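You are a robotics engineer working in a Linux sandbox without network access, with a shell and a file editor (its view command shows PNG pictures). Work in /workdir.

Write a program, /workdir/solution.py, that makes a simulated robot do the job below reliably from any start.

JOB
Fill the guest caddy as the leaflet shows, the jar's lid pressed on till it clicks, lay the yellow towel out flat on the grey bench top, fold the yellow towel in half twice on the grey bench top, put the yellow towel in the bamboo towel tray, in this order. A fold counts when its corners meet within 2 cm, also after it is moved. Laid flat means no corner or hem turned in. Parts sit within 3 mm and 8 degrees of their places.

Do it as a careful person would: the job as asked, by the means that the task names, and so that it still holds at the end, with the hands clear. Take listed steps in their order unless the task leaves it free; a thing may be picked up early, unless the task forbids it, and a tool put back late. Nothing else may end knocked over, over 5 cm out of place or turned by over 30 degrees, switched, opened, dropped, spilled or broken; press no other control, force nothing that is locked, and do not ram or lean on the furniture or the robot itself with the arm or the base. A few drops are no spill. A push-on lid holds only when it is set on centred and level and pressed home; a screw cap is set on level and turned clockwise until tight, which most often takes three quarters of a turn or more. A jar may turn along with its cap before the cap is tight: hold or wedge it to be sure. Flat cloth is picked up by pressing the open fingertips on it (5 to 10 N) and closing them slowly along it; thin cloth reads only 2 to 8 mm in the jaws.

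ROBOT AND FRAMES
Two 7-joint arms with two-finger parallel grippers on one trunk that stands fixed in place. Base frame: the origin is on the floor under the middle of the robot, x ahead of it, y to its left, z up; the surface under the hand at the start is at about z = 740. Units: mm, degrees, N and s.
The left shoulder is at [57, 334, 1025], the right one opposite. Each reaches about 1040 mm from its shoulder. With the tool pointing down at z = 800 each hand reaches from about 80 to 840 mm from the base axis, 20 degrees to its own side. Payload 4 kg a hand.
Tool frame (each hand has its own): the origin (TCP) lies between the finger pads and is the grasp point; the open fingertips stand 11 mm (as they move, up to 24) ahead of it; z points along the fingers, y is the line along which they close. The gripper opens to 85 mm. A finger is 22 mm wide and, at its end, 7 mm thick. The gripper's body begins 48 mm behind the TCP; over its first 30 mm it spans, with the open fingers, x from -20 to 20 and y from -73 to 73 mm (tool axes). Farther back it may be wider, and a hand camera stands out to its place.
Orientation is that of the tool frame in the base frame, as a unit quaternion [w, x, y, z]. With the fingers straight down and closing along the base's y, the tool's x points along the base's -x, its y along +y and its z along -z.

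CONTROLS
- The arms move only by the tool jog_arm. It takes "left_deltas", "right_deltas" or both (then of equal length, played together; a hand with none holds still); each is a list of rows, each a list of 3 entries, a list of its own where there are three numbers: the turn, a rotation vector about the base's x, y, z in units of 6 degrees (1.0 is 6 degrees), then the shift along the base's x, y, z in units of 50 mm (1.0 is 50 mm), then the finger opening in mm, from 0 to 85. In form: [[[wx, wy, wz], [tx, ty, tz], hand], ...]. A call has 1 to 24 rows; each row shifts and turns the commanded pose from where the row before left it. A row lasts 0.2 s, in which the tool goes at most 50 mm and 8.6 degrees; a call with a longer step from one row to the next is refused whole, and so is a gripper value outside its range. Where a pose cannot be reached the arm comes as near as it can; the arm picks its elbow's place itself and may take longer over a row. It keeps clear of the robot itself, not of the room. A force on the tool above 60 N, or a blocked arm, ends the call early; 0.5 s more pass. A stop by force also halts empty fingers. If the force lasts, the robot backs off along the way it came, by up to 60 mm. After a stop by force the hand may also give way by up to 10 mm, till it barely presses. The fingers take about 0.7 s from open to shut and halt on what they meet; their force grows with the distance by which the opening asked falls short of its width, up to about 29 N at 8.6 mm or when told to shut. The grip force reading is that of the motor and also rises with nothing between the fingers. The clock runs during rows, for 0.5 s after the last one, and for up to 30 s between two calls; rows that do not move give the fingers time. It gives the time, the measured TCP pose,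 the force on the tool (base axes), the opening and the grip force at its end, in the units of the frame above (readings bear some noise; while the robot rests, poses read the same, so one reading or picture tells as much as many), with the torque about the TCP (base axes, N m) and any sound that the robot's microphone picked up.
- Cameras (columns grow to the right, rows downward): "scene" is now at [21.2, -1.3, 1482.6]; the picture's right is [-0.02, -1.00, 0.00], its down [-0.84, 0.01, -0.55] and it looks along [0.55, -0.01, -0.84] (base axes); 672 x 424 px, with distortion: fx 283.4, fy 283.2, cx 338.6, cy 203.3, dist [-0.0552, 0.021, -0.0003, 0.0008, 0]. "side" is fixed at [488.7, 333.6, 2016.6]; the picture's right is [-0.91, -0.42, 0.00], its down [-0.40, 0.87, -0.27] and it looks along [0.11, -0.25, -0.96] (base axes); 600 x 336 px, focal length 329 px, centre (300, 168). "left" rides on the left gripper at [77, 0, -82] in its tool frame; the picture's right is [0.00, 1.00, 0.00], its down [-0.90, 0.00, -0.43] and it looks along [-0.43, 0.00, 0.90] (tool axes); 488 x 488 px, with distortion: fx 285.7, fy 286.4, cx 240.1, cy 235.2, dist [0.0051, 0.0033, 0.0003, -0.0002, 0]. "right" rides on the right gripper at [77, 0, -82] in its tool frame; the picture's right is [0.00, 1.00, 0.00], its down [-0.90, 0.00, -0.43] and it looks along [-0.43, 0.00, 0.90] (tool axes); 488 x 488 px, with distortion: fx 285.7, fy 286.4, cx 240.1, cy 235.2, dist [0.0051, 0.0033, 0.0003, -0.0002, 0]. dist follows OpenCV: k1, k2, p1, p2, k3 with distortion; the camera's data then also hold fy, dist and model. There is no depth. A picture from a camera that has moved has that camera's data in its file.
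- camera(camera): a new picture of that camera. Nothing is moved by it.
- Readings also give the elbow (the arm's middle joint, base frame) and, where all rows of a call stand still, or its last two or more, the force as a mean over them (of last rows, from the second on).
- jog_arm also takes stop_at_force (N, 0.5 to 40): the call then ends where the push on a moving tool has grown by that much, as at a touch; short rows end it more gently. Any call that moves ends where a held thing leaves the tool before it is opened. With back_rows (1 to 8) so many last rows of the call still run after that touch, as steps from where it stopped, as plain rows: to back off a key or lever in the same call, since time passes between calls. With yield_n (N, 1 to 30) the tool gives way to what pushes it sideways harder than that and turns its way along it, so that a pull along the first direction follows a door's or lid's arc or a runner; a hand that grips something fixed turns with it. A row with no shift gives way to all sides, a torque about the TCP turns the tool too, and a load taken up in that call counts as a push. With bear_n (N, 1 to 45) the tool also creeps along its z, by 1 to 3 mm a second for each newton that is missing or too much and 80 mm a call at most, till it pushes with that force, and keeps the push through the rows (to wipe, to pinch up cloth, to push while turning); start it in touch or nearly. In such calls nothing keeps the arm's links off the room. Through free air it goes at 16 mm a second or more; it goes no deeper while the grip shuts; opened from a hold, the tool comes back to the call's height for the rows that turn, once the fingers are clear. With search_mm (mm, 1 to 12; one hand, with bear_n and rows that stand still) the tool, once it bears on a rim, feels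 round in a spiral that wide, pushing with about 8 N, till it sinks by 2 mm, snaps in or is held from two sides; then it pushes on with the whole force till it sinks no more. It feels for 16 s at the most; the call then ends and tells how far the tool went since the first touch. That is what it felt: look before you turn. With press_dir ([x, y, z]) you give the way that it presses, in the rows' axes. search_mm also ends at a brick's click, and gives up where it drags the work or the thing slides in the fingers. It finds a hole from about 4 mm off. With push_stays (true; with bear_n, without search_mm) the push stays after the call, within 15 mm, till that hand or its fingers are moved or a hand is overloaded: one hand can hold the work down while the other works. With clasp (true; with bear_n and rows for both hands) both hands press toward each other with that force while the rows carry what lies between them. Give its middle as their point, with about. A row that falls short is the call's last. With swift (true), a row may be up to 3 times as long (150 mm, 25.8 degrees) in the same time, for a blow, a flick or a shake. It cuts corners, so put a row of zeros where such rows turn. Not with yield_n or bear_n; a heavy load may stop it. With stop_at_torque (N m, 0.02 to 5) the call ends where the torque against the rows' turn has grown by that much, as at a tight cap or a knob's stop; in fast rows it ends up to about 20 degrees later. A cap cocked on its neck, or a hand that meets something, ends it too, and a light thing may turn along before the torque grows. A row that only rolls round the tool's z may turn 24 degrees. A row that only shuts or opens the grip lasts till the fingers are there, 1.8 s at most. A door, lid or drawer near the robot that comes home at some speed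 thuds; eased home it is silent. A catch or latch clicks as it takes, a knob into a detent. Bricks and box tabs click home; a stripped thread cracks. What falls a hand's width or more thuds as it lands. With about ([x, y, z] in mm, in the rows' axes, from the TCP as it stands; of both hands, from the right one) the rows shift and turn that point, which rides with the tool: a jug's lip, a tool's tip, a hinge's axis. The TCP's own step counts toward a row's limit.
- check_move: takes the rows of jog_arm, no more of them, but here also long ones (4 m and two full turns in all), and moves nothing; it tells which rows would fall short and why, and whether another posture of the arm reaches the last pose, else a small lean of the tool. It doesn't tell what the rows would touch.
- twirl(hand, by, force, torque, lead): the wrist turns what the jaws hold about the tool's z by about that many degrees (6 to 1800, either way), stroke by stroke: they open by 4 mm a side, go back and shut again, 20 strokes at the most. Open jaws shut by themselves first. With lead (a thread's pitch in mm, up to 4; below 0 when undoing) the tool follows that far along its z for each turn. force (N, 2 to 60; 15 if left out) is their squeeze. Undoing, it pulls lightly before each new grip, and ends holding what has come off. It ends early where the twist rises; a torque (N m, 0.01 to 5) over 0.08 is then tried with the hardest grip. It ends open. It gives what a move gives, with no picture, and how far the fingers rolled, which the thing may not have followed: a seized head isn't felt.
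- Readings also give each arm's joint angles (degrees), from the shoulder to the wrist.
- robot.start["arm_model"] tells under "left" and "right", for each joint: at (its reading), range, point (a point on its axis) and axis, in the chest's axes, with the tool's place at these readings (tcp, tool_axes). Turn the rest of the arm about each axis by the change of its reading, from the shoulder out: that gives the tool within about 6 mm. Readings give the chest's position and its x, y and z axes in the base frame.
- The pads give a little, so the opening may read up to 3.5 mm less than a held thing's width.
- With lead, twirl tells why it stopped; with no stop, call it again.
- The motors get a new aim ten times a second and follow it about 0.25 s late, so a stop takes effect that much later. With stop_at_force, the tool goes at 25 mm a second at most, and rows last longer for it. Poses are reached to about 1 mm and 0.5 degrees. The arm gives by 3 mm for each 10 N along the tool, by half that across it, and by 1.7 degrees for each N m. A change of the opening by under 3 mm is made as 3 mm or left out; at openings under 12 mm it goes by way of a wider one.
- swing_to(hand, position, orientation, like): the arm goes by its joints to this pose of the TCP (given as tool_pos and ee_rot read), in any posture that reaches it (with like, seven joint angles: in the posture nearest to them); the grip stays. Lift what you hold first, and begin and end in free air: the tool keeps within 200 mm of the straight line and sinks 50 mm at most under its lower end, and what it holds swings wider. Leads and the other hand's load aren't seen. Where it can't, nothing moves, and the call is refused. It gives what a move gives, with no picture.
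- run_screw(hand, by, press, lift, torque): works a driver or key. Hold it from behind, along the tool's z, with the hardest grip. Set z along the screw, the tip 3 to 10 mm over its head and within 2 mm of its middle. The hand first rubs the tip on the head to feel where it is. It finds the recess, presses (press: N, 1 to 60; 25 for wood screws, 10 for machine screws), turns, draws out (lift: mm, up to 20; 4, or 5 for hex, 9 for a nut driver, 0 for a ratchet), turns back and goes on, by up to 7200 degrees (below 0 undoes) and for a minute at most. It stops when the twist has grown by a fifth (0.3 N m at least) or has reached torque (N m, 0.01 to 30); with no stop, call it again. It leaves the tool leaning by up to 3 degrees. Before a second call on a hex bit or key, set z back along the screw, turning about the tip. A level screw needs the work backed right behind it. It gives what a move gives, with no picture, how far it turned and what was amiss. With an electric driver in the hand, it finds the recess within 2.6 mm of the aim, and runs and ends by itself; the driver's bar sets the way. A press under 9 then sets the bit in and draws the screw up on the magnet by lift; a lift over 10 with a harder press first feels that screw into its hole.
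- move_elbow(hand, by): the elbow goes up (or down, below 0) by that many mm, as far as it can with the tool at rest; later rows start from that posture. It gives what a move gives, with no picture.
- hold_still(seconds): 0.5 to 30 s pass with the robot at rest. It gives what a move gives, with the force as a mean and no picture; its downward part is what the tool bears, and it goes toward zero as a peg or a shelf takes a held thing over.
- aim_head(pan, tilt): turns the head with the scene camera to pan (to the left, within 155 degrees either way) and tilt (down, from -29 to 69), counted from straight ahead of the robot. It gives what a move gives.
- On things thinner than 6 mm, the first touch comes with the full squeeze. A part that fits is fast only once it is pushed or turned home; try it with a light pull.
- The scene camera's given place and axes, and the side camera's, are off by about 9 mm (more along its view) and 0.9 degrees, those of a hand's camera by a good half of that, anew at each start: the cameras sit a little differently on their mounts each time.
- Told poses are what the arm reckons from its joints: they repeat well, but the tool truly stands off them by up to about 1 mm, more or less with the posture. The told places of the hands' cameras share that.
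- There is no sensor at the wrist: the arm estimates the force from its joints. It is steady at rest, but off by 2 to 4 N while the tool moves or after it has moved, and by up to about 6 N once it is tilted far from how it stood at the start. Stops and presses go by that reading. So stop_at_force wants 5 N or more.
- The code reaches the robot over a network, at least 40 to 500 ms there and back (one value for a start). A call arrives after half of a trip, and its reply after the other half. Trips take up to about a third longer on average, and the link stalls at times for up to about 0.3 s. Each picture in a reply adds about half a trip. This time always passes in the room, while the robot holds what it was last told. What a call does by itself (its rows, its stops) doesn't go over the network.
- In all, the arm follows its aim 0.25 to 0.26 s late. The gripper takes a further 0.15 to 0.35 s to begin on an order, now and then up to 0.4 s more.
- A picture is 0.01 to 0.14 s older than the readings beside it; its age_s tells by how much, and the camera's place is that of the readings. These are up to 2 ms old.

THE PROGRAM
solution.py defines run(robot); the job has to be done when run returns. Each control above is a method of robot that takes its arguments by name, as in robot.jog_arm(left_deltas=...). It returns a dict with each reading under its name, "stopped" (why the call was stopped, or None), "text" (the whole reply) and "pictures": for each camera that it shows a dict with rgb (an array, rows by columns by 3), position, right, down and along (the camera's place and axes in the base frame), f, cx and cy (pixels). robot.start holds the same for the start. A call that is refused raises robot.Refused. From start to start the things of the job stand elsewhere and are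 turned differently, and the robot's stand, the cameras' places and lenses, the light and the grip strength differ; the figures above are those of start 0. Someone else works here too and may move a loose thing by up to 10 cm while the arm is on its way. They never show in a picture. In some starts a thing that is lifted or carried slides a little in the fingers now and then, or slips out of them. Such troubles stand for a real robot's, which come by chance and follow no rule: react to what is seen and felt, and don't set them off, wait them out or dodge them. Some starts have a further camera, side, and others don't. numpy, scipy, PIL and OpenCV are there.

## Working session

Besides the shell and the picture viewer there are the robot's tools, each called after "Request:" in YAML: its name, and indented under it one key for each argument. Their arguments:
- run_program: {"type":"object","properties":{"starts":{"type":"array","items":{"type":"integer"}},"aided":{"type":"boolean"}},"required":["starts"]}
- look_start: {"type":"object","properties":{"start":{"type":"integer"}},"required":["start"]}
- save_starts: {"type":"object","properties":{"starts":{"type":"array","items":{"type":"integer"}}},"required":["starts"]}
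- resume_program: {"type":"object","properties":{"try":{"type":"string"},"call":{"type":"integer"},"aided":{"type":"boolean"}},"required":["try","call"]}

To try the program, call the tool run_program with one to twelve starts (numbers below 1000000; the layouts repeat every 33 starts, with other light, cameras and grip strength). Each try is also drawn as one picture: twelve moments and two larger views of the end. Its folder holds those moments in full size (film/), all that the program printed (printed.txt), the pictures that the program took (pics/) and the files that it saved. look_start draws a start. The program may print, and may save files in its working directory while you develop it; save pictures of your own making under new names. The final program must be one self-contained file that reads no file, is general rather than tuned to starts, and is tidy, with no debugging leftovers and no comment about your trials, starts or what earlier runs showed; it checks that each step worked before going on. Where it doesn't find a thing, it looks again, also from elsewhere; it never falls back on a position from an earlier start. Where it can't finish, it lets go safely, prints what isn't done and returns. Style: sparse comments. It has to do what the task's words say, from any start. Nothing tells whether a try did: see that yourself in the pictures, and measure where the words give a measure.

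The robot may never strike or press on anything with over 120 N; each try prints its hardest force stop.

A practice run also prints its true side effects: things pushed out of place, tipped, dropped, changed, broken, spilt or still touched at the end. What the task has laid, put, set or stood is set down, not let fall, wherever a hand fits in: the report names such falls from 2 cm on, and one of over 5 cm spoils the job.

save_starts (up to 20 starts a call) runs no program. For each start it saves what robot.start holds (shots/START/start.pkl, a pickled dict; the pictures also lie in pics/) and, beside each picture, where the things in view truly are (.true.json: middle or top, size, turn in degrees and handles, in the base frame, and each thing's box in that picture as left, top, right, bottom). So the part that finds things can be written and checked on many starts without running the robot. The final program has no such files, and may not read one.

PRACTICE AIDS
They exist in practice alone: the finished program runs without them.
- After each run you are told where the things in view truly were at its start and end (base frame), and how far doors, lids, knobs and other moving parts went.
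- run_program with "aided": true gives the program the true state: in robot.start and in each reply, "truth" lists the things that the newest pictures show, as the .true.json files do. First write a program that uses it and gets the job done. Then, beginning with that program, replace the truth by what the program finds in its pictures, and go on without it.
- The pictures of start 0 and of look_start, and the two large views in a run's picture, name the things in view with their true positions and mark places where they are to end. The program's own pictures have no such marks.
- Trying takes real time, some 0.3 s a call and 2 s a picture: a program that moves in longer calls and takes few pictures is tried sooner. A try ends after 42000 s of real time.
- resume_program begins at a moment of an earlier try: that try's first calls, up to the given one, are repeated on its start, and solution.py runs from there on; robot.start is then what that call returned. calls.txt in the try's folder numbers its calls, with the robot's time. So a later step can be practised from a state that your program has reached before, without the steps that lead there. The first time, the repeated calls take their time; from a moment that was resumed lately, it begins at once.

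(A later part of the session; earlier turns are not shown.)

Request:
run_program:
  starts: [1056,1057,1058,1060,1062,1063,1065,1069,1074,1076,1079,1082]
  aided: true

```text
start 1056: the program ran to its end; ended at 640 s after 336 calls; force stops 0; side effects: none; picture: runs/077_start1056/film.png
truly, at the start (base frame, mm): walnut guest caddy middle [597.0, 142.0, 753.0], turned -128.0 degrees; green shampoo bottle middle [738.0, 417.0, 786.0], turned -87.0 degrees; yellow conditioner bottle middle [733.0, 507.0, 786.0], turned -87.0 degrees; blue shower gel bottle middle [740.0, 372.0, 786.0], turned -87.0 degrees; pink body milk bottle middle [735.0, 462.0, 786.0], turned -87.0 degrees; cotton pad jar middle [667.0, 501.0, 769.0], turned -173.0 degrees; white tumbler middle [669.0, 388.0, 785.0], turned -87.0 degrees; guest soap dish middle [532.0, 464.0, 754.0], turned -87.0 degrees; lavender soap bar middle [597.0, 475.0, 758.0], turned -87.0 degrees; wooden jar lid middle [599.0, 385.0, 754.0], turned -87.0 degrees; yellow towel middle [638.0, -74.0, 762.0], its own corners [[625.0, 11.0, 743.0], [557.0, -100.0, 752.0], [550.0, -215.0, 747.0], [670.0, 14.0, 776.0]], 25% lying open; grey bench top top [600.0, -10.0, 740.0], turned -90.0 degrees; bamboo towel tray top [630.0, -450.0, 746.0], turned -90.0 degrees; cream toiletries tray middle [632.0, 432.0, 746.0], turned -87.0 degrees; bamboo towel tray middle [630.0, -450.0, 754.0], turned -90.0 degrees
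truly, at the end (base frame, mm): walnut guest caddy middle [597.0, 141.0, 753.0], turned -128.0 degrees; green shampoo bottle middle [688.0, 146.0, 788.0], turned -125.0 degrees; yellow conditioner bottle middle [664.0, 114.0, 788.0], turned -124.0 degrees; blue shower gel bottle middle [640.0, 83.0, 788.0], turned -65.0 degrees; pink body milk bottle middle [615.0, 51.0, 788.0], turned -80.0 degrees; cotton pad jar middle [627.0, 167.0, 771.0], turned 120.0 degrees; white tumbler middle [578.0, 104.0, 787.0], turned -110.0 degrees; guest soap dish middle [550.0, 177.0, 756.0], turned -128.0 degrees; lavender soap bar middle [550.0, 179.0, 765.0], turned -128.0 degrees; wooden jar lid middle [627.0, 167.0, 796.0], turned -94.0 degrees; yellow towel middle [623.0, -423.0, 760.0], its own corners [[532.0, -356.0, 749.0], [535.0, -354.0, 778.0], [532.0, -353.0, 771.0], [546.0, -353.0, 749.0]], 25% lying open; grey bench top top [600.0, -10.0, 740.0], turned -90.0 degrees; bamboo towel tray top [630.0, -450.0, 746.0], turned -90.0 degrees; bamboo towel tray middle [630.0, -450.0, 754.0], turned -90.0 degrees; cream toiletries tray middle [632.0, 432.0, 746.0], turned -87.0 degrees

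start 1057: the program ran to its end; ended at 872 s after 403 calls; force stops 0; side effects: none; picture: runs/077_start1057/film.png
truly, at the start (base frame, mm): walnut guest caddy middle [639.0, 139.0, 753.0], turned 8.0 degrees; green shampoo bottle middle [730.0, 423.0, 786.0], turned -87.0 degrees; yellow conditioner bottle middle [725.0, 513.0, 786.0], turned -87.0 degrees; blue shower gel bottle middle [732.0, 378.0, 786.0], turned -87.0 degrees; pink body milk bottle middle [727.0, 468.0, 786.0], turned -87.0 degrees; cotton pad jar middle [656.0, 489.0, 769.0], turned -87.0 degrees; white tumbler middle [661.0, 394.0, 785.0], turned -87.0 degrees; guest soap dish middle [524.0, 470.0, 754.0], turned -87.0 degrees; lavender soap bar middle [589.0, 481.0, 758.0], turned -87.0 degrees; wooden jar lid middle [591.0, 391.0, 754.0], turned -87.0 degrees; yellow towel middle [624.0, -106.0, 762.0], its own corners [[634.0, 0.0, 743.0], [542.0, -96.0, 749.0], [490.0, -200.0, 747.0], [690.0, -43.0, 762.0]], 26% lying open; grey bench top top [600.0, -10.0, 740.0], turned -90.0 degrees; bamboo towel tray top [630.0, -450.0, 746.0], turned -90.0 degrees; cream toiletries tray middle [624.0, 437.0, 746.0], turned -87.0 degrees
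truly, at the end (base frame, mm): walnut guest caddy middle [640.0, 139.0, 753.0], turned 8.0 degrees; green shampoo bottle middle [572.0, 201.0, 788.0], turned -34.0 degrees; yellow conditioner bottle middle [611.0, 207.0, 788.0], turned 10.0 degrees; blue shower gel bottle middle [651.0, 212.0, 788.0], turned -79.0 degrees; pink body milk bottle middle [691.0, 217.0, 788.0], turned -154.0 degrees; cotton pad jar middle [600.0, 141.0, 771.0], turned -79.0 degrees; white tumbler middle [679.0, 152.0, 787.0], turned -92.0 degrees; guest soap dish middle [648.0, 80.0, 756.0], turned 7.0 degrees; lavender soap bar middle [648.0, 80.0, 765.0], turned -173.0 degrees; wooden jar lid middle [600.0, 141.0, 796.0], turned -79.0 degrees; yellow towel middle [618.0, -420.0, 759.0], its own corners [[525.0, -356.0, 749.0], [522.0, -361.0, 773.0], [523.0, -356.0, 761.0], [520.0, -352.0, 753.0]], 25% lying open; grey bench top top [600.0, -10.0, 740.0], turned -90.0 degrees; bamboo towel tray top [630.0, -448.0, 746.0], turned -90.0 degrees; bamboo towel tray middle [630.0, -448.0, 754.0], turned -90.0 degrees; cream toiletries tray middle [624.0, 437.0, 746.0], turned -87.0 degrees

start 1058: the program ran to its end; ended at 713 s after 355 calls; force stops 0; side effects: none; picture: runs/077_start1058/film.png
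truly, at the start (base frame, mm): walnut guest caddy middle [603.0, 138.0, 753.0], turned -1.0 degrees; green shampoo bottle middle [726.0, 401.0, 786.0], turned -94.0 degrees; yellow conditioner bottle middle [732.0, 491.0, 786.0], turned -94.0 degrees; blue shower gel bottle middle [723.0, 357.0, 786.0], turned -94.0 degrees; pink body milk bottle middle [729.0, 446.0, 786.0], turned -94.0 degrees; cotton pad jar middle [661.0, 476.0, 769.0], turned -94.0 degrees; white tumbler middle [655.0, 381.0, 785.0], turned -94.0 degrees; guest soap dish middle [528.0, 473.0, 754.0], turned -94.0 degrees; lavender soap bar middle [594.0, 475.0, 758.0], turned -94.0 degrees; wooden jar lid middle [585.0, 386.0, 754.0], turned -94.0 degrees; yellow towel middle [726.0, -122.0, 761.0], its own corners [[673.0, -24.0, 748.0], [654.0, -162.0, 756.0], [656.0, -275.0, 746.0], [750.0, -48.0, 758.0]], 26% lying open; grey bench top top [600.0, -10.0, 740.0], turned -90.0 degrees; bamboo towel tray top [630.0, -450.0, 746.0], turned -90.0 degrees; cream toiletries tray middle [623.0, 428.0, 746.0], turned -94.0 degrees; bamboo towel tray middle [630.0, -450.0, 754.0], turned -90.0 degrees
truly, at the end (base frame, mm): walnut guest caddy middle [607.0, 139.0, 753.0], turned -1.0 degrees; green shampoo bottle middle [549.0, 209.0, 788.0], turned -49.0 degrees; yellow conditioner bottle middle [588.0, 209.0, 788.0], turned -4.0 degrees; blue shower gel bottle middle [628.0, 208.0, 788.0], turned -95.0 degrees; pink body milk bottle middle [668.0, 208.0, 788.0], turned -109.0 degrees; cotton pad jar middle [568.0, 147.0, 771.0], turned -95.0 degrees; white tumbler middle [646.0, 146.0, 787.0], turned -95.0 degrees; guest soap dish middle [605.0, 79.0, 756.0], turned -1.0 degrees; lavender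 soap bar middle [604.0, 79.0, 765.0], turned -180.0 degrees; wooden jar lid middle [568.0, 147.0, 796.0], turned -95.0 degrees; yellow towel middle [619.0, -420.0, 759.0], its own corners [[526.0, -361.0, 749.0], [528.0, -355.0, 775.0], [520.0, -356.0, 769.0], [523.0, -351.0, 749.0]], 25% lying open; grey bench top top [600.0, -10.0, 740.0], turned -90.0 degrees; bamboo towel tray top [630.0, -447.0, 746.0], turned -90.0 degrees; bamboo towel tray middle [630.0, -447.0, 754.0], turned -90.0 degrees; cream toiletries tray middle [623.0, 428.0, 746.0], turned -94.0 degrees

start 1060: the program ran to its end; ended at 793 s after 381 calls; force stops 0; side effects: none; picture: runs/077_start1060/film.png
truly, at the start (base frame, mm): walnut guest caddy middle [569.0, 158.0, 753.0], turned 158.0 degrees; green shampoo bottle middle [729.0, 414.0, 786.0], turned -92.0 degrees; yellow conditioner bottle middle [732.0, 504.0, 786.0], turned -92.0 degrees; blue shower gel bottle middle [728.0, 369.0, 786.0], turned -92.0 degrees; pink body milk bottle middle [731.0, 459.0, 786.0], turned -92.0 degrees; cotton pad jar middle [661.0, 487.0, 769.0], turned -92.0 degrees; white tumbler middle [673.0, 413.0, 785.0], turned -85.0 degrees; guest soap dish middle [528.0, 479.0, 754.0], turned -92.0 degrees; lavender soap bar middle [594.0, 484.0, 758.0], turned -92.0 degrees; wooden jar lid middle [589.0, 394.0, 754.0], turned -92.0 degrees; yellow towel middle [611.0, -77.0, 762.0], its own corners [[554.0, 22.0, 747.0], [543.0, -120.0, 756.0], [542.0, -227.0, 747.0], [637.0, 1.0, 769.0]], 26% lying open; grey bench top top [600.0, -10.0, 740.0], turned -90.0 degrees; bamboo towel tray top [630.0, -450.0, 746.0], turned -90.0 degrees; cream toiletries tray middle [625.0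, 438.0, 746.0], turned -92.0 degrees; bamboo towel tray middle [630.0, -450.0, 754.0], turned -90.0 degrees
truly, at the end (base frame, mm): walnut guest caddy middle [569.0, 158.0, 753.0], turned 158.0 degrees; green shampoo bottle middle [599.0, 71.0, 788.0], turned -145.0 degrees; yellow conditioner bottle middle [561.0, 86.0, 788.0], turned 154.0 degrees; blue shower gel bottle middle [525.0, 100.0, 788.0], turned -99.0 degrees; pink body milk bottle middle [487.0, 116.0, 788.0], turned -114.0 degrees; cotton pad jar middle [604.0, 135.0, 771.0], turned -99.0 degrees; white tumbler middle [530.0, 166.0, 787.0], turned -77.0 degrees; guest soap dish middle [592.0, 212.0, 756.0], turned 158.0 degrees; lavender soap bar middle [591.0, 213.0, 765.0], turned -21.0 degrees; wooden jar lid middle [604.0, 135.0, 796.0], turned -99.0 degrees; yellow towel middle [626.0, -421.0, 759.0], its own corners [[537.0, -355.0, 749.0], [522.0, -370.0, 769.0], [535.0, -351.0, 759.0], [535.0, -351.0, 752.0]], 25% lying open; grey bench top top [600.0, -10.0, 740.0], turned -90.0 degrees; bamboo towel tray top [630.0, -447.0, 746.0], turned -90.0 degrees; bamboo towel tray middle [630.0, -447.0, 754.0], turned -90.0 degrees; cream toiletries tray middle [625.0, 438.0, 746.0], turned -92.0 degrees

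start 1062: the program ran to its end; ended at 680 s after 338 calls; force stops 0; side effects: none; picture: runs/077_start1062/film.png
truly, at the start (base frame, mm): walnut guest caddy middle [578.0, 163.0, 753.0], turned 163.0 degrees; green shampoo bottle middle [736.0, 409.0, 786.0], turned -85.0 degrees; yellow conditioner bottle middle [728.0, 499.0, 786.0], turned -85.0 degrees; blue shower gel bottle middle [740.0, 364.0, 786.0], turned -85.0 degrees; pink body milk bottle middle [732.0, 454.0, 786.0], turned -85.0 degrees; cotton pad jar middle [660.0, 473.0, 769.0], turned -85.0 degrees; white tumbler middle [668.0, 378.0, 785.0], turned -85.0 degrees; guest soap dish middle [529.0, 450.0, 754.0], turned -85.0 degrees; lavender soap bar middle [594.0, 462.0, 758.0], turned -85.0 degrees; wooden jar lid middle [598.0, 372.0, 754.0], turned -85.0 degrees; yellow towel middle [735.0, -127.0, 761.0], its own corners [[697.0, -27.0, 753.0], [663.0, -150.0, 745.0], [657.0, -274.0, 746.0], [755.0, -40.0, 770.0]], 26% lying open; grey bench top top [600.0, -10.0, 740.0], turned -90.0 degrees; bamboo towel tray top [630.0, -450.0, 746.0], turned -90.0 degrees; cream toiletries tray middle [629.0, 420.0, 746.0], turned -85.0 degrees; guest caddy leaflet middle [890.0, 190.0, 873.0], turned -90.0 degrees
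truly, at the end (base frame, mm): walnut guest caddy middle [578.0, 163.0, 753.0], turned 163.0 degrees; green shampoo bottle middle [614.0, 79.0, 788.0], turned -163.0 degrees; yellow conditioner bottle middle [577.0, 90.0, 788.0], turned 168.0 degrees; blue shower gel bottle middle [538.0, 103.0, 788.0], turned -102.0 degrees; pink body milk bottle middle [500.0, 113.0, 788.0], turned 2.0 degrees; cotton pad jar middle [613.0, 144.0, 771.0], turned -117.0 degrees; white tumbler middle [537.0, 167.0, 787.0], turned -88.0 degrees; guest soap dish middle [595.0, 221.0, 756.0], turned 163.0 degrees; lavender soap bar middle [595.0, 221.0, 765.0], turned 163.0 degrees; wooden jar lid middle [613.0, 144.0, 796.0], turned -103.0 degrees; yellow towel middle [623.0, -419.0, 761.0], its own corners [[539.0, -360.0, 750.0], [543.0, -353.0, 791.0], [541.0, -354.0, 767.0], [537.0, -354.0, 749.0]], 24% lying open; grey bench top top [600.0, -10.0, 740.0], turned -90.0 degrees; bamboo towel tray top [630.0, -450.0, 746.0], turned -90.0 degrees; bamboo towel tray middle [630.0, -450.0, 754.0], turned -90.0 degrees; cream toiletries tray middle [629.0, 420.0, 746.0], turned -85.0 degrees

start 1063: the program ran to its end; ended at 1185 s after 473 calls; force stops 0; side effects: guest towel is still touched; picture: runs/077_start1063/film.png
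truly, at the start (base frame, mm): walnut guest caddy middle [608.0, 111.0, 753.0], turned -171.0 degrees; green shampoo bottle middle [742.0, 424.0, 786.0], turned -90.0 degrees; yellow conditioner bottle middle [742.0, 514.0, 786.0], turned -90.0 degrees; blue shower gel bottle middle [741.0, 379.0, 786.0], turned -90.0 degrees; pink body milk bottle middle [742.0, 469.0, 786.0], turned -90.0 degrees; cotton pad jar middle [672.0, 495.0, 769.0], turned -90.0 degrees; white tumbler middle [671.0, 400.0, 785.0], turned -90.0 degrees; guest soap dish middle [539.0, 484.0, 754.0], turned -90.0 degrees; lavender soap bar middle [605.0, 490.0, 758.0], turned -90.0 degrees; wooden jar lid middle [601.0, 400.0, 754.0], turned -90.0 degrees; yellow towel middle [739.0, -125.0, 763.0], its own corners [[710.0, -19.0, 752.0], [660.0, -134.0, 752.0], [640.0, -254.0, 747.0], [772.0, -46.0, 780.0]], 26% lying open; grey bench top top [600.0, -10.0, 740.0], turned -90.0 degrees; bamboo towel tray top [630.0, -450.0, 746.0], turned -90.0 degrees; cream toiletries tray middle [637.0, 445.0, 746.0], turned -90.0 degrees
truly, at the end (base frame, mm): walnut guest caddy middle [608.0, 111.0, 753.0], turned -171.0 degrees; green shampoo bottle middle [679.0, 52.0, 788.0], turned -171.0 degrees; yellow conditioner bottle middle [640.0, 45.0, 788.0], turned -172.0 degrees; blue shower gel bottle middle [600.0, 38.0, 788.0], turned -95.0 degrees; pink body milk bottle middle [561.0, 32.0, 788.0], turned -111.0 degrees; cotton pad jar middle [650.0, 109.0, 771.0], turned -112.0 degrees; white tumbler middle [571.0, 96.0, 787.0], turned -81.0 degrees; guest soap dish middle [598.0, 170.0, 756.0], turned -171.0 degrees; lavender soap bar middle [600.0, 170.0, 765.0], turned -172.0 degrees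; wooden jar lid middle [650.0, 109.0, 796.0], turned -111.0 degrees; yellow towel middle [347.0, -198.0, 747.0], its own corners [[267.0, -441.0, 743.0], [479.0, -247.0, 761.0], [285.0, 45.0, 757.0], [501.0, -134.0, 743.0]], 55% lying open; grey bench top top [600.0, -10.0, 740.0], turned -90.0 degrees; bamboo towel tray top [603.0, -443.0, 746.0], turned -87.0 degrees; bamboo towel tray middle [603.0, -443.0, 754.0], turned -87.0 degrees
^^^^
  File "solution.py", line 2243, in _logged
    if r.get('time_s', 0) > CAP: raise RuntimeError('time cap')
                                 ^^^^^^^^^^^^^^^^^^^^^^^^^^^^^^
RuntimeError: time cap

start 1065: the program ran to its end; ended at 833 s after 388 calls; force stops 0; side effects: none; picture: runs/077_start1065/film.png
truly, at the start (base frame, mm): walnut guest caddy middle [553.0, 152.0, 753.0], turned 177.0 degrees; green shampoo bottle middle [724.0, 414.0, 786.0], turned -93.0 degrees; yellow conditioner bottle middle [729.0, 504.0, 786.0], turned -93.0 degrees; blue shower gel bottle middle [722.0, 369.0, 786.0], turned -93.0 degrees; pink body milk bottle middle [726.0, 459.0, 786.0], turned -93.0 degrees; cotton pad jar middle [658.0, 487.0, 769.0], turned -93.0 degrees; white tumbler middle [653.0, 392.0, 785.0], turned -93.0 degrees; guest soap dish middle [524.0, 482.0, 754.0], turned -93.0 degrees; lavender soap bar middle [591.0, 486.0, 758.0], turned -93.0 degrees; wooden jar lid middle [583.0, 396.0, 754.0], turned -93.0 degrees; yellow towel middle [652.0, -84.0, 761.0], its own corners [[649.0, 27.0, 745.0], [567.0, -80.0, 747.0], [529.0, -192.0, 747.0], [699.0, 6.0, 768.0]], 26% lying open; grey bench top top [600.0, -10.0, 740.0], turned -90.0 degrees; bamboo towel tray top [630.0, -450.0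, 746.0], turned -90.0 degrees; cream toiletries tray middle [620.0, 439.0, 746.0], turned -93.0 degrees; bamboo towel tray middle [630.0, -450.0, 754.0], turned -90.0 degrees
truly, at the end (base frame, mm): walnut guest caddy middle [554.0, 152.0, 753.0], turned 177.0 degrees; green shampoo bottle middle [610.0, 79.0, 788.0], turned -172.0 degrees; yellow conditioner bottle middle [570.0, 81.0, 788.0], turned 174.0 degrees; blue shower gel bottle middle [530.0, 83.0, 788.0], turned -95.0 degrees; pink body milk bottle middle [491.0, 86.0, 788.0], turned 8.0 degrees; cotton pad jar middle [594.0, 142.0, 771.0], turned -97.0 degrees; white tumbler middle [514.0, 147.0, 787.0], turned -98.0 degrees; guest soap dish middle [557.0, 212.0, 756.0], turned 178.0 degrees; lavender soap bar middle [558.0, 213.0, 765.0], turned 176.0 degrees; wooden jar lid middle [594.0, 142.0, 796.0], turned -92.0 degrees; yellow towel middle [619.0, -424.0, 760.0], its own corners [[533.0, -358.0, 751.0], [543.0, -354.0, 785.0], [537.0, -350.0, 778.0], [537.0, -353.0, 752.0]], 25% lying open; grey bench top top [600.0, -10.0, 740.0], turned -90.0 degrees; bamboo towel tray top [630.0, -450.0, 746.0], turned -90.0 degrees; bamboo towel tray middle [630.0, -450.0, 754.0], turned -90.0 degrees; cream toiletries tray middle [620.0, 439.0, 746.0], turned -93.0 degrees

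start 1069: the program ran to its end; ended at 814 s after 356 calls; force stops 0; side effects: none; picture: runs/077_start1069/film.png
truly, at the start (base frame, mm): walnut guest caddy middle [547.0, 138.0, 753.0], turned 172.0 degrees; green shampoo bottle middle [728.0, 413.0, 786.0], turned -88.0 degrees; yellow conditioner bottle middle [725.0, 503.0, 786.0], turned -88.0 degrees; blue shower gel bottle middle [729.0, 368.0, 786.0], turned -88.0 degrees; pink body milk bottle middle [727.0, 458.0, 786.0], turned -88.0 degrees; cotton pad jar middle [660.0, 462.0, 769.0], turned -112.0 degrees; white tumbler middle [659.0, 386.0, 785.0], turned -88.0 degrees; guest soap dish middle [523.0, 465.0, 754.0], turned -88.0 degrees; lavender soap bar middle [589.0, 474.0, 758.0], turned -88.0 degrees; wooden jar lid middle [589.0, 384.0, 754.0], turned -88.0 degrees; yellow towel middle [621.0, -93.0, 762.0], its own corners [[585.0, 12.0, 744.0], [546.0, -131.0, 757.0], [527.0, -234.0, 744.0], [652.0, -19.0, 766.0]], 26% lying open; grey bench top top [600.0, -10.0, 740.0], turned -90.0 degrees; bamboo towel tray top [630.0, -450.0, 746.0], turned -90.0 degrees; cream toiletries tray middle [622.0, 430.0, 746.0], turned -88.0 degrees; bamboo towel tray middle [630.0, -450.0, 754.0], turned -90.0 degrees
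truly, at the end (base frame, mm): walnut guest caddy middle [546.0, 138.0, 753.0], turned 170.0 degrees; green shampoo bottle middle [594.0, 60.0, 788.0], turned -158.0 degrees; yellow conditioner bottle middle [554.0, 66.0, 788.0], turned 170.0 degrees; blue shower gel bottle middle [515.0, 72.0, 788.0], turned -98.0 degrees; pink body milk bottle middle [475.0, 79.0, 788.0], turned -114.0 degrees; cotton pad jar middle [585.0, 122.0, 771.0], turned -107.0 degrees; white tumbler middle [506.0, 136.0, 787.0], turned -83.0 degrees; guest soap dish middle [557.0, 197.0, 756.0], turned 170.0 degrees; lavender soap bar middle [556.0, 197.0, 765.0], turned -9.0 degrees; wooden jar lid middle [585.0, 122.0, 796.0], turned -96.0 degrees; yellow towel middle [627.0, -425.0, 759.0], its own corners [[533.0, -357.0, 749.0], [535.0, -368.0, 769.0], [536.0, -359.0, 760.0], [529.0, -354.0, 754.0]], 25% lying open; grey bench top top [600.0, -10.0, 740.0], turned -90.0 degrees; bamboo towel tray top [630.0, -450.0, 746.0], turned -90.0 degrees; bamboo towel tray middle [630.0, -450.0, 754.0], turned -90.0 degrees; cream toiletries tray middle [622.0, 430.0, 746.0], turned -88.0 degrees

start 1074: the program ran to its end; ended at 1056 s after 462 calls; force stops 0; side effects: none; picture: runs/077_start1074/film.png
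truly, at the start (base frame, mm): walnut guest caddy middle [611.0, 179.0, 753.0], turned 152.0 degrees; green shampoo bottle middle [733.0, 409.0, 786.0], turned -94.0 degrees; yellow conditioner bottle middle [739.0, 498.0, 786.0], turned -94.0 degrees; blue shower gel bottle middle [730.0, 364.0, 786.0], turned -94.0 degrees; pink body milk bottle middle [736.0, 453.0, 786.0], turned -94.0 degrees; cotton pad jar middle [668.0, 483.0, 769.0], turned -94.0 degrees; white tumbler middle [662.0, 388.0, 785.0], turned -94.0 degrees; guest soap dish middle [534.0, 480.0, 754.0], turned -94.0 degrees; lavender soap bar middle [600.0, 482.0, 758.0], turned -94.0 degrees; wooden jar lid middle [592.0, 393.0, 754.0], turned -94.0 degrees; yellow towel middle [700.0, -104.0, 761.0], its own corners [[678.0, 7.0, 745.0], [597.0, -110.0, 773.0], [591.0, -228.0, 745.0], [777.0, -45.0, 768.0]], 26% lying open; grey bench top top [600.0, -10.0, 740.0], turned -90.0 degrees; bamboo towel tray top [630.0, -450.0, 746.0], turned -90.0 degrees; cream toiletries tray middle [629.0, 435.0, 746.0], turned -94.0 degrees
truly, at the end (base frame, mm): walnut guest caddy middle [610.0, 180.0, 753.0], turned 152.0 degrees; green shampoo bottle middle [631.0, 89.0, 788.0], turned -91.0 degrees; yellow conditioner bottle middle [595.0, 109.0, 788.0], turned 178.0 degrees; blue shower gel bottle middle [560.0, 127.0, 788.0], turned -121.0 degrees; pink body milk bottle middle [525.0, 145.0, 788.0], turned 4.0 degrees; cotton pad jar middle [642.0, 155.0, 771.0], turned -88.0 degrees; white tumbler middle [572.0, 191.0, 787.0], turned -91.0 degrees; guest soap dish middle [639.0, 233.0, 756.0], turned 152.0 degrees; lavender soap bar middle [636.0, 234.0, 765.0], turned -27.0 degrees; wooden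 jar lid middle [642.0, 155.0, 796.0], turned -105.0 degrees; yellow towel middle [624.0, -420.0, 760.0], its own corners [[534.0, -352.0, 773.0], [533.0, -354.0, 749.0], [535.0, -359.0, 749.0], [532.0, -358.0, 782.0]], 25% lying open; grey bench top top [600.0, -10.0, 740.0], turned -90.0 degrees; bamboo towel tray top [630.0, -450.0, 746.0], turned -90.0 degrees; bamboo towel tray middle [630.0, -450.0, 754.0], turned -90.0 degrees; cream toiletries tray middle [630.0, 435.0, 746.0], turned -94.0 degrees

start 1076: the program ran to its end; ended at 1182 s after 497 calls; force stops 0; side effects: guest towel is still touched; picture: runs/077_start1076/film.png
truly, at the start (base frame, mm): walnut guest caddy middle [500.0, 118.0, 753.0], turned -116.0 degrees; green shampoo bottle middle [727.0, 403.0, 786.0], turned -94.0 degrees; yellow conditioner bottle middle [733.0, 493.0, 786.0], turned -94.0 degrees; blue shower gel bottle middle [725.0, 358.0, 786.0], turned -94.0 degrees; pink body milk bottle middle [730.0, 448.0, 786.0], turned -94.0 degrees; cotton pad jar middle [662.0, 477.0, 769.0], turned -94.0 degrees; white tumbler middle [656.0, 382.0, 785.0], turned -94.0 degrees; guest soap dish middle [529.0, 474.0, 754.0], turned -94.0 degrees; lavender soap bar middle [595.0, 476.0, 758.0], turned -94.0 degrees; wooden jar lid middle [529.0, 388.0, 754.0], turned 81.0 degrees; yellow towel middle [605.0, -115.0, 762.0], its own corners [[543.0, -19.0, 747.0], [556.0, -172.0, 753.0], [553.0, -277.0, 751.0], [633.0, -36.0, 773.0]], 25% lying open; grey bench top top [600.0, -10.0, 740.0], turned -90.0 degrees; bamboo towel tray top [630.0, -450.0, 746.0], turned -90.0 degrees; cream toiletries tray middle [624.0, 430.0, 746.0], turned -94.0 degrees
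truly, at the end (base frame, mm): walnut guest caddy middle [500.0, 118.0, 753.0], turned -115.0 degrees; green shampoo bottle middle [589.0, 143.0, 788.0], turned -120.0 degrees; yellow conditioner bottle middle [572.0, 106.0, 788.0], turned -119.0 degrees; blue shower gel bottle middle [555.0, 70.0, 788.0], turned -60.0 degrees; pink body milk bottle middle [537.0, 34.0, 788.0], turned -90.0 degrees; cotton pad jar middle [524.0, 151.0, 771.0], turned -133.0 degrees; white tumbler middle [490.0, 80.0, 787.0], turned -104.0 degrees; guest soap dish middle [446.0, 144.0, 756.0], turned -116.0 degrees; lavender soap bar middle [445.0, 146.0, 765.0], turned -117.0 degrees; wooden jar lid middle [524.0, 151.0, 796.0], turned 85.0 degrees; yellow towel middle [570.0, -203.0, 748.0], its own corners [[468.0, 0.0, 747.0], [649.0, -48.0, 743.0], [697.0, -383.0, 749.0], [433.0, -349.0, 746.0]], 79% lying open; grey bench top top [600.0, -10.0, 740.0], turned -90.0 degrees; bamboo towel tray top [630.0, -450.0, 746.0], turned -90.0 degrees; bamboo towel tray middle [630.0, -450.0, 754.0], turned -90.0 degrees; cream toiletries tray middle [624.0, 429.0, 746.0], turned -94.0 degrees
^^^^
  File "solution.py", line 2243, in _logged
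    if r.get('time_s', 0) > CAP: raise RuntimeError('time cap')
                                 ^^^^^^^^^^^^^^^^^^^^^^^^^^^^^^
RuntimeError: time cap

start 1079: the program ran to its end; ended at 837 s after 391 calls; force stops 0; side effects: none; picture: runs/077_start1079/film.png
truly, at the start (base frame, mm): walnut guest caddy middle [547.0, 169.0, 753.0], turned -172.0 degrees; green shampoo bottle middle [725.0, 400.0, 786.0], turned -90.0 degrees; yellow conditioner bottle middle [725.0, 490.0, 786.0], turned -90.0 degrees; blue shower gel bottle middle [725.0, 355.0, 786.0], turned -90.0 degrees; pink body milk bottle middle [725.0, 445.0, 786.0], turned -90.0 degrees; cotton pad jar middle [668.0, 468.0, 769.0], turned 22.0 degrees; white tumbler middle [655.0, 375.0, 785.0], turned -90.0 degrees; guest soap dish middle [522.0, 458.0, 754.0], turned -90.0 degrees; lavender soap bar middle [588.0, 465.0, 758.0], turned -90.0 degrees; wooden jar lid middle [585.0, 375.0, 754.0], turned -90.0 degrees; yellow towel middle [631.0, -70.0, 763.0], its own corners [[585.0, 29.0, 745.0], [563.0, -113.0, 758.0], [551.0, -214.0, 744.0], [643.0, 23.0, 790.0]], 25% lying open; grey bench top top [600.0, -10.0, 740.0], turned -90.0 degrees; bamboo towel tray top [630.0, -450.0, 746.0], turned -90.0 degrees; cream toiletries tray middle [620.0, 420.0, 746.0], turned -90.0 degrees; bamboo towel tray middle [630.0, -450.0, 754.0], turned -90.0 degrees
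truly, at the end (base frame, mm): walnut guest caddy middle [547.0, 169.0, 753.0], turned -172.0 degrees; green shampoo bottle middle [617.0, 107.0, 788.0], turned -157.0 degrees; yellow conditioner bottle middle [576.0, 102.0, 788.0], turned -172.0 degrees; blue shower gel bottle middle [537.0, 96.0, 788.0], turned -96.0 degrees; pink body milk bottle middle [496.0, 90.0, 788.0], turned -97.0 degrees; cotton pad jar middle [588.0, 166.0, 771.0], turned 30.0 degrees; white tumbler middle [508.0, 155.0, 787.0], turned -82.0 degrees; guest soap dish middle [539.0, 228.0, 756.0], turned -172.0 degrees; lavender soap bar middle [539.0, 228.0, 765.0], turned -172.0 degrees; wooden jar lid middle [588.0, 166.0, 796.0], turned -97.0 degrees; yellow towel middle [440.0, -143.0, 743.0], its own corners [[638.0, 6.0, 744.0], [641.0, -291.0, 746.0], [242.0, -292.0, 745.0], [242.0, 5.0, 743.0]], 100% lying open; grey bench top top [600.0, -10.0, 740.0], turned -90.0 degrees; bamboo towel tray top [630.0, -450.0, 746.0], turned -90.0 degrees; cream toiletries tray middle [620.0, 420.0, 746.0], turned -90.0 degrees
d
    outline = self.survey(self.right, self.at(280, 15), -90, 470)
  File "solution.py", line 1812, in survey
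    raise Trouble("the towel was not found")
<run_path>.Trouble: the towel was not found

start 1082: the program ran to its end; ended at 1010 s after 472 calls; force stops 0; side effects: none; picture: runs/077_start1082/film.png
truly, at the start (base frame, mm): walnut guest caddy middle [587.0, 170.0, 753.0], turned -48.0 degrees; green shampoo bottle middle [730.0, 415.0, 786.0], turned -91.0 degrees; yellow conditioner bottle middle [731.0, 505.0, 786.0], turned -91.0 degrees; blue shower gel bottle middle [730.0, 370.0, 786.0], turned -91.0 degrees; pink body milk bottle middle [731.0, 460.0, 786.0], turned -91.0 degrees; cotton pad jar middle [661.0, 485.0, 769.0], turned -91.0 degrees; white tumbler middle [660.0, 390.0, 785.0], turned -91.0 degrees; guest soap dish middle [528.0, 475.0, 754.0], turned -91.0 degrees; lavender soap bar middle [594.0, 481.0, 758.0], turned -91.0 degrees; wooden jar lid middle [590.0, 391.0, 754.0], turned -91.0 degrees; yellow towel middle [612.0, -123.0, 762.0], its own corners [[573.0, -19.0, 744.0], [537.0, -152.0, 751.0], [521.0, -264.0, 744.0], [633.0, -42.0, 786.0]], 25% lying open; grey bench top top [600.0, -10.0, 740.0], turned -90.0 degrees; bamboo towel tray top [630.0, -450.0, 746.0], turned -90.0 degrees; cream toiletries tray middle [625.0, 436.0, 746.0], turned -91.0 degrees; bamboo towel tray middle [630.0, -450.0, 754.0], turned -90.0 degrees
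truly, at the end (base frame, mm): walnut guest caddy middle [586.0, 170.0, 753.0], turned -48.0 degrees; green shampoo bottle middle [598.0, 261.0, 788.0], turned -74.0 degrees; yellow conditioner bottle middle [625.0, 231.0, 788.0], turned -49.0 degrees; blue shower gel bottle middle [651.0, 201.0, 788.0], turned -94.0 degrees; pink body milk bottle middle [678.0, 172.0, 788.0], turned -153.0 degrees; cotton pad jar middle [566.0, 204.0, 771.0], turned -83.0 degrees; white tumbler middle [619.0, 145.0, 787.0], turned -93.0 degrees; guest soap dish middle [542.0, 129.0, 756.0], turned -48.0 degrees; lavender soap bar middle [541.0, 129.0, 765.0], turned -48.0 degrees; wooden jar lid middle [566.0, 204.0, 796.0], turned -96.0 degrees; yellow towel middle [630.0, -429.0, 758.0], its own corners [[533.0, -373.0, 749.0], [536.0, -381.0, 768.0], [523.0, -366.0, 760.0], [524.0, -364.0, 754.0]], 26% lying open; grey bench top top [600.0, -10.0, 740.0], turned -90.0 degrees; bamboo towel tray top [630.0, -450.0, 746.0], turned -90.0 degrees; bamboo towel tray middle [630.0, -450.0, 754.0], turned -90.0 degrees; cream toiletries tray middle [625.0, 436.0, 746.0], turned -91.0 degrees
```

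```bash
cd /workdir; for d in runs/077_*; do echo == $d; grep -E 'OFFS|leaves|SCORE caddy|^LAY|Trouble|tighten' $d/log.txt | cut -c1-130; done
```

```text
== runs/077_start1056
SCORE caddy t 299.4 all in
  > leaves 0 0.2 17.3 False
OFFS L -0.8 +13.9 +3.0 R -3.8 +13.1 +5.0 yaw 2.6
LAY fold2    +7+15 +0,  -3 +5+11,  +1 +2+17, S17 L1 [-184  443  743] top 776.0 sh 11
LAY t36/6    +7+17 +0,  -3 +5+11,  +1 +3+17, S18 L1 [-177  451  743] top 775.0 sh 10
LAY t36/10   +8+17 +0,  -3 +5+10,  +2 +6+17, S19 L1 [-168  460  743] top 775.0 sh 9
LAY slid     +8+17 +0,  -3 +6+10,  +2 +4+17, S19 L1 [-104  294  743] top 775.0
LAY tray    +13+18 +1,  -1 -1+10,  +2 +0+16, S24 L1 [-98  68 749] top 782.0
LAY tray    +14 +3 +0,  +0 +3+22,  +3 +2+29, S14 L1 [-98  94 749] top 783.0
== runs/077_start1057
  > Trouble stopped in row 4 (left hand): the held thing left the tool; the commanded pose is now the measured one
SCORE caddy t 405.7 all in
  > Trouble stopped in row 5 (left hand): the arm was blocked; the commanded pose is now the measured one
  > leaves 0 0.2 14.3 False
OFFS L -7.0 +12.2 +1.0 R -6.4 +11.3 +6.0 yaw 2.1
LAY fold2    -7+12 +2,  -4 +7 +9,  -2 +1+22, S14 L1 [-199  436  743] top 771.0 sh 13
LAY t52/6    -6+12 +1,  -5 +7 +9,  -1 +5+21, S13 L1 [-193  443  743] top 772.0 sh 0
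LAY t36/6    -5+15 +0,  -4+12 +7,  -1+13+21, S16 L1 [-191  447  743] top 771.0 sh 0
LAY slid     -4+15 +0,  -2+12 +7,  -1+11+20, S16 L1 [-103  292  743] top 770.0
LAY tray     -5 +6 +5,  -3 -3+12,  -5 -8+21, S14 L1 [-104   67  749] top 784.0
LAY tray     -5 +4 +4,  -2 +0+12,  -3 -5+24, S 9 L1 [-105   92  749] top 781.0
== runs/077_start1058
  > Trouble stopped in row 4 (left hand): the held thing left the tool; the commanded pose is now the measured one
SCORE caddy t 356.1 all in
  > leaves 0 0.2 17.3 False
OFFS L -7.3 +18.0 +0.0 R -10.7 +15.7 +7.0 yaw 1.9
LAY fold2    -6+19 +0,  -9+15 +8,  -1+12+17, S20 L1 [-193  433  743] top 774.0 sh 0
LAY t36/10   -5+21 +0,  -8+15 +9,  -2+14+17, S21 L1 [-186  444  743] top 773.0 sh 0
LAY slid     -3+21 +0,  -8+16 +9,  -1+14+17, S21 L1 [-100  291  743] top 772.0
LAY tray     -3+19 +0,  -5 +7+11,  +1 +8+17, S19 L1 [-104   58  749] top 786.0
LAY tray     -3+10 +0,  -6 +5+20,  +2 +6+26, S10 L1 [-104   86  749] top 784.0
== runs/077_start1060
  > Trouble the soap is not in its place
SCORE caddy t 435.0 all in
  > leaves 0 0.2 12.3 False
OFFS L -4.6 +12.5 +6.0 R -6.0 +9.2 +4.0 yaw 3.0
  > leaves 1 0.54 11.3 False
OFFS L -4.5 +12.5 +5.0 R +1.8 +8.3 +5.0 yaw 3.1
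  > leaves 2 1.0 14.3 False
OFFS L -3.5 +16.7 +4.0 R -0.3 +11.7 +5.0 yaw 3.7
LAY fold2    -2+16 +3,  -2+16 +9,  -3 +5+16, S16 L1 [-200  429  743] top 775.0 sh 0
LAY t52/6    -1+17 +0,  -1+17 +6,  -2 +7+17, S17 L1 [-196  435  743] top 774.0 sh 0
LAY t36/6    -2+17 +0,  -2+17 +6, -14 -5+14, S25 L1 [-188  444  743] top 770.0 sh 23
LAY slid     -1+16 +0,  +0+16 +6, -13 -6+13, S26 L1 [-96 296 743] top 771.0
LAY tray     -2+10 +4,  -3 +6+11, -16-19+13, S32 L1 [-92  71 749] top 781.0
LAY tray     -2 +4 +3,  -2 +4+10, -15-15+20, S23 L1 [-93  92 749] top 779.0
== runs/077_start1062
SCORE caddy t 333.4 all in
  > leaves 0 0.2 13.3 False
OFFS L -8.9 +10.9 +1.0 R -8.1 +11.4 +6.0 yaw 0.8
LAY fold2    -9+10 +1,  -7 +7 +9,  -1 -6+17, S18 L1 [-189  436  743] top 772.0 sh 16
LAY t36/6    -8+11 +1,  -7 +8 +9,  +2 +1+16, S13 L1 [-183  442  743] top 772.0 sh 12
LAY t36/10   -8+12 +0,  -8 +9 +8,  -6 +4+16, S14 L1 [-177  447  743] top 771.0 sh 7
LAY slid     -7+12 +0,  -7 +9 +8,  -4 +4+16, S14 L1 [-97 298 743] top 771.0
LAY tray     -3+13 +1,  +1 +4+10,  +0 -2+17, S15 L1 [-90  76 749] top 786.0
LAY tray     -2 +6 -1,  +2 +6+17,  +4 +7+41, S 8 L1 [-91  90 750] top 794.0
== runs/077_start1063
SCORE caddy t 321.7 all in
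  > Trouble the pinch caught no cloth
  > Trouble the pinch caught something else than the towel
  > Trouble the towel was not held by a corner
== runs/077_start1065
  > Trouble stopped in row 4 (left hand): the held thing left the tool; the commanded pose is now the measured one
  > Trouble the jar was missed
SCORE caddy t 485.0 all in
  > leaves 0 0.2 13.3 False
OFFS L -3.5 +13.1 +0.0 R -8.8 +12.2 +8.0 yaw 4.1
LAY fold2    -4+13 +0,  -1 +4+11,  +5 -2+18, S17 L1 [-211  427  743] top 774.0 sh 14
LAY t36/6    -4+14 +0,  -1 +4+11,  +6 +0+18, S17 L1 [-205  436  743] top 774.0 sh 13
LAY t36/10   -4+15 +0,  -2 +5+11,  +6 +1+18, S17 L1 [-196  445  743] top 774.0 sh 12
LAY slid     -3+15 +0,  -1 +5+11,  +6 +0+18, S17 L1 [-107  288  743] top 774.0
LAY tray     +2+16 +3,  +3 -4+12, +10 -5+18, S22 L1 [-94  78 749] top 789.0
LAY tray     +4 +5 +1,  +4 +8+27, +10 +4+34, S11 L1 [-97  92 751] top 785.0
== runs/077_start1069
SCORE caddy t 367.2 all in
  > leaves 0 0.2 9.3 False
OFFS L -7.7 +5.6 +5.0 R +2.0 +7.6 +8.0 yaw 0.4
  > leaves 1 0.91 12.3 False
OFFS L -4.4 +10.3 +5.0 R +1.4 +10.5 +7.0 yaw 2.5
LAY fold2    -4+10 +5,  +1 +5+11,  -0 -4+17, S15 L1 [-189  441  743] top 776.0 sh 13
LAY t52/6    -4+11 +4,  +1 +5+11,  +2 -1+18, S13 L1 [-183  448  743] top 776.0 sh 7
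LAY t36/6    -4+11 +4,  +2 +4+11,  +2 +3+19, S12 L1 [-176  455  743] top 776.0 sh 0
LAY slid     -3+12 +4,  +3 +5+11,  +3 +1+17, S13 L1 [-100  298  743] top 775.0
LAY tray     -3 +6 +6,  +4 -3+11,  +3-13+18, S20 L1 [-97  64 749] top 785.0
LAY tray     -4 +3 +5,  +3 -2+11,  +2-11+20, S15 L1 [-97  93 749] top 783.0
== runs/077_start1074
  > Trouble stopped in row 4 (left hand): the held thing left the tool; the commanded pose is now the measured one
SCORE caddy t 364.0 [('soap', array([2.4, 0.1, 1. ]), 0, 1.0)]
  > leaves 0 0.2 13.3 False
OFFS L -8.1 +13.8 +0.0 R -9.2 +11.9 +1.0 yaw 2.1
LAY fold2    -9+13 +0,  -5 +7+11,  -0 -1+26, S17 L1 [-188  437  743] top 772.0 sh 17
LAY t36/6    -6+14 +0,  -6 +7+11,  -1 +3+27, S15 L1 [-184  441  743] top 771.0 sh 8
LAY t36/10   -8+14 +0,  -7+10 +8, -10 +2+21, S16 L1 [-175  450  743] top 770.0 sh 11
LAY slid     -8+14 +0,  -6+10 +8,  -9 +3+21, S16 L1 [-96 295 743] top 770.0
LAY tray     -3+13 +1,  -2 +2+11,  -6 -3+20, S16 L1 [-94  68 749] top 785.0
LAY tray     -2 +5 +0,  -1 +7+24,  -3 +1+33, S 7 L1 [-95  91 749] top 782.0
== runs/077_start1076
  > Trouble the soap is not in its place
SCORE caddy t 366.7 [('soap', array([-2.1, -1.7,  1. ]), 0, -2.0)]
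  > leaves 0 0.2 18.3 False
OFFS L -6.3 +17.6 +16.0 R -13.2 +15.2 +3.0 yaw 0.7
  > leaves 1 -0.21 16.3 False
OFFS L -4.6 +15.1 +16.0 R -14.1 +14.5 +3.0 yaw 0.5
  > Trouble the towel cannot be taken there
  > Trouble the towel was not held by a corner
  > Trouble the towel was not held by a corner
== runs/077_start1079
SCORE caddy t 305.6 all in
  > Trouble the towel was not found
  > leaves 0 0.2 11.3 False
OFFS L -6.2 +9.1 +5.0 R -2.6 +9.1 +8.0 yaw 1.7
  > leaves 1 0.66 14.3 False
OFFS L -2.4 +12.8 +4.0 R -1.8 +11.9 +8.0 yaw 2.9
  > Trouble the towel was not found
  > Trouble the towel was not found
  > Trouble the towel was not found
    raise Trouble("the towel was not found")
<run_path>.Trouble: the towel was not found
== runs/077_start1082
SCORE caddy t 305.4 all in
  > Trouble the towel cannot be taken there
  > Trouble the towel cannot be taken there
  > Trouble the towel was not held by a corner
  > leaves 0 0.2 18.3 False
OFFS L -6.0 +17.7 +15.0 R -13.4 +16.3 +4.0 yaw 1.8
  > leaves 1 -0.21 17.3 False
OFFS L -6.8 +18.4 +15.0 R -16.7 +15.1 +2.0 yaw 0.9
LAY fold2   -10+19 +8,  -8+19+16, +10 +5+19, S24 L1 [-195  437  743] top 779.0 sh 24
LAY t36/10   -6+18 +3,  -5+18 +9, +11 +7+20, S20 L1 [-190  445  743] top 779.0 sh 16
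LAY slid     -7+18 +3,  -5+17 +9, +10 +5+19, S21 L1 [-96 294 743] top 777.0
LAY tray     -9 +9 +5, -10 +7+11,  +3 -7+19, S20 L1 [-96  46 749] top 783.0
LAY tray     -9 +9 +5, -10 +7+11,  +3 -8+19, S21 L1 [-97  77 749] top 780.0
```

```bash
cd /workdir; for d in runs/077_*; do echo $d $(grep -o 't=[0-9.]* w=[0-9]*' $d/log.txt | awk -F'[= ]' '{if($2>=n){printf "%d:%d ",$2,$4/60; n+=200}; l=$2":"int($4/60)} END{print l}'); done; echo; sed -n '/SCORE caddy/,$p' runs/077_start1079/log.txt | grep -v '^#.*jog_a\|^#.*swing\|^#.*hold' | cut -c1-200 | head -70
```

```text
runs/077_start1056 3:0 201:9 400:35 600:61 639.6:67
runs/077_start1057 2:0 200:9 400:22 600:52 800:81 871.6:90
runs/077_start1058 3:0 202:8 400:23 601:53 713.1:69
runs/077_start1060 3:0 201:9 402:22 600:51 793.1:83
runs/077_start1062 2:0 201:9 401:31 600:61 679.6:73
runs/077_start1063 3:0 200:9 401:31 601:64 801:105 1006:134 1185.3:162
runs/077_start1065 3:0 200:9 400:20 603:50 800:75 833.1:81
runs/077_start1069 2:0 200:9 403:25 607:55 801:85 813.0:86
runs/077_start1074 3:0 200:9 400:23 600:55 801:88 1002:122 1055.8:132
runs/077_start1076 2:0 200:9 403:25 604:65 803:94 1001:142 1182.2:174
runs/077_start1079 2:0 201:9 400:34 604:60 800:94 836.9:97
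runs/077_start1082 3:0 203:9 402:37 601:75 800:114 1000:151 1009.8:153

SCORE caddy t 305.6 all in
#195 camera right ('[[585, 29, 745], [563, -113, 758], [551, -214, 744], [643, 23, 790]]', 0.25, 805.0)
#197 camera right ('[[585, 29, 745], [563, -113, 758], [551, -214, 744], [643, 23, 790]]', 0.25, 805.0)
  > tray towel tray [ 635.3 -450.5  754. ] yaw -0.2 q 0.61 0.89 0.86 err [ 5.3 -0.5  8. ] tilt None |
  > bench {'front': 206.0, 'left': 563.0, 'z': 740.0}
#200 camera right ('[[585, 29, 745], [563, -113, 758], [551, -214, 744], [643, 23, 790]]', 0.25, 805.0)
   outline area 29212 blind 0.00 [ 551. -215.] a78 s51/96 [ 606. -216.] a118 s24/50 [728.  -5.] a92 s51/67 [659.  27.] a109 s13/43 [583.  27.] a88 s49/25 [553. -22.] a123 s31/37 [550. -72.] a80 s26/30
  > quad [[728, -5], [583, 27], [551, -215], [665, -172]] [1, 1, 1, 0] 21 [243.  50. 270. 115.] [142.  53.] 2 0.25
  > plan 1.7 [('right', 90, 0, 36, array([ 578.2, -193.3]))]
  > pinched [6.8]
#209 camera left ('[[381, -31, 743], [316, -200, 743], [308, -469, 774], [329, -260, 751]]', 0.38, 777.0)
   outline area 32237 blind 0.17 [383. -30.] a88 s74/124 [315. -60.] a120 s97/69
  > tip (array([382.5, -29.8]), 88, 420)
  > plan 1.3 [('left', 90, 0, 36, array([372.1, -56.5]))]
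  > pinched [6.5]
  > span 459.5661552538732
#224 camera right ('[[278, 74, 765], [497, -99, 752], [272, -402, 772], [499, -239, 743]]', 0.55, 772.0)
   outline area 61187 blind 0.00 [ 267. -416.] a28 s117/63 [ 497. -240.] a93 s84/239 [ 498. -100.] a92 s250/79 [314.  65.] a0 s26/21 [284.  48.] a120 s28/30 [272.   3.] a130 s227/23
  > peaks [array([ 222.5, -146.4])]
  > plan 0.9 [('right', -90, 0, 52.0, array([ 471.3, -119.1]))]
  > pinched [4.7]
#239 camera right ('[[701, 2, 750], [715, -282, 746], [321, -309, 745], [309, -11, 743]]', 1.0, 750.0)
   outline area 114510 blind 0.00 [ 321. -309.] a93 s393/293 [ 715. -285.] a90 s259/394 [702.   3.] a81 s392/180 [309. -14.] a92 s293/391
  > quad [[702, 3], [309, -14], [321, -309], [715, -285]] [1, 1, 1, 1] 9 [-1. -2. -3.  5.] [22. -8.] 3 0.99
  > marks [0.002, 0.001, 0.052, 0.001]
  > plan 2.9 [('right', 90, 0, 0, array([ 343.7, -283.5])), ('left', 90, 0, 0, array([334.5, -36.3]))]
#251 camera right ('[[637, 7, 746], [639, -287, 746], [243, -292, 746], [240, 7, 743]]', 1.0, 746.0)
   no outline
#253 camera right ('[[637, 7, 746], [639, -287, 746], [243, -292, 746], [240, 7, 743]]', 1.0, 746.0)
   no outline
#255 camera right ('[[637, 7, 746], [639, -287, 746], [243, -292, 746], [240, 7, 743]]', 1.0, 746.0)
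   no outline
#257 camera right ('[[637, 7, 746], [639, -287, 746], [243, -292, 746], [240, 7, 743]]', 1.0, 746.0)
   no outline
  > Trouble the towel was not found
#260 camera right ('[[637, 7, 746], [639, -287, 746], [243, -292, 746], [240, 7, 743]]', 1.0, 746.0)
   outline area 117174 blind 0.00 [ 242. -292.] a91 s396/294 [ 638. -289.] a91 s294/395 [636.   7.] a89 s395/294 [240.   5.] a90 s294/394
  > quad [[636, 7], [240, 5], [242, -292], [638, -289]] [1, 1, 1, 1] 2 [-4. -3. -4. -2.] [-50.   1.] 0 1.02
  > marks [0.002, 0.001, 0.054, 0.003]
SCORE flat t 479.8 open 1.0 top 746.0 spread 496 pairs [294, 299] [[637, 7, 746], [639, -287, 746], [243, -292, 746], [240, 7, 743]]
  > plan 1.3 [('right', 90, 0, 56, array([ 438.9, -275.6])), ('left', 90, 0, 56, array([435.4,  -9.2]))]
  > pinched [8.3, 7.6]
#269 camera right ('[[440, -7, 743], [272, -253, 743], [275, -244, 751], [440, 4, 748]]', 0.49, 769.0)
  > leaves 0 0.2 11.3 False
OFFS L -6.2 +9.1 +5.0 R -2.6 +9.1 +8.0 yaw 1.7
#273 camera right ('[[437, -9, 743], [274, -259, 743], [279, -248, 751], [442, 3, 747]]', 0.48, 769.0)
  > leaves 1 0.66 14.3 False
OFFS L -2.4 +12.8 +4.0 R -1.8 +11.9 +8.0 yaw 2.9
#280 camera right ('[[437, -8, 743], [276, -258, 743], [280, -247, 751], [442, 4, 747]]', 0.51, 757.0)
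   no outline
#282 camera right ('[[437, -8, 743], [276, -258, 743], [280, -247, 751], [442, 4, 747]]', 0.51, 757.0)
   no outline
#284 camera right ('[[437, -8, 743], [276, -258, 743], [280, -247, 751], [442, 4, 747]]', 0.51, 757.0)
   no outline
#286 camera right ('[[437, -8, 743], [276, -258, 743], [280, -247, 751], [442, 4, 747]]', 0.51, 757.0)
   no outline
  > Trouble the towel was not found
#289 camera right ('[[437, -8, 743], [276, -258, 743], [280, -247, 751], [442, 4, 747]]', 0.51, 757.0)
   no outline
#291 camera right ('[[437, -8, 743], [276, -258, 743], [280, -247, 751], [442, 4, 747]]', 0.51, 757.0)
   no outline
#293 camera right ('[[437, -8, 743], [276, -258, 743], [280, -247, 751], [442, 4, 747]]', 0.51, 757.0)
   no outline
#295 camera right ('[[437, -8, 743], [276, -258, 743], [280, -247, 751], [442, 4, 747]]', 0.51, 757.0)
   no outline
  > Trouble the towel was not found
#298 camera right ('[[437, -8, 743], [276, -258, 743], [280, -247, 751], [442, 4, 747]]', 0.51, 757.0)
   outline area 58693 blind 0.00 [ 449. -351.] a93 s229/134 [ 601. -111.] a95 s38/166 [441.   2.] a92 s299/184 [ 275. -259.] a94 s165/285
  > quad [[601, -111], [441, 2], [275, -259], [449, -351]] [1, 1, 1, 1] 11 [196. -16. 196.   9.] [-48. -36.] -32 0.51
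  > plan 2.4 [('right', -90, 0, 52.0, array([ 423.6, -329.9])), ('left', -90, 0, 52.0, array([571.9, -95.7]))]
```

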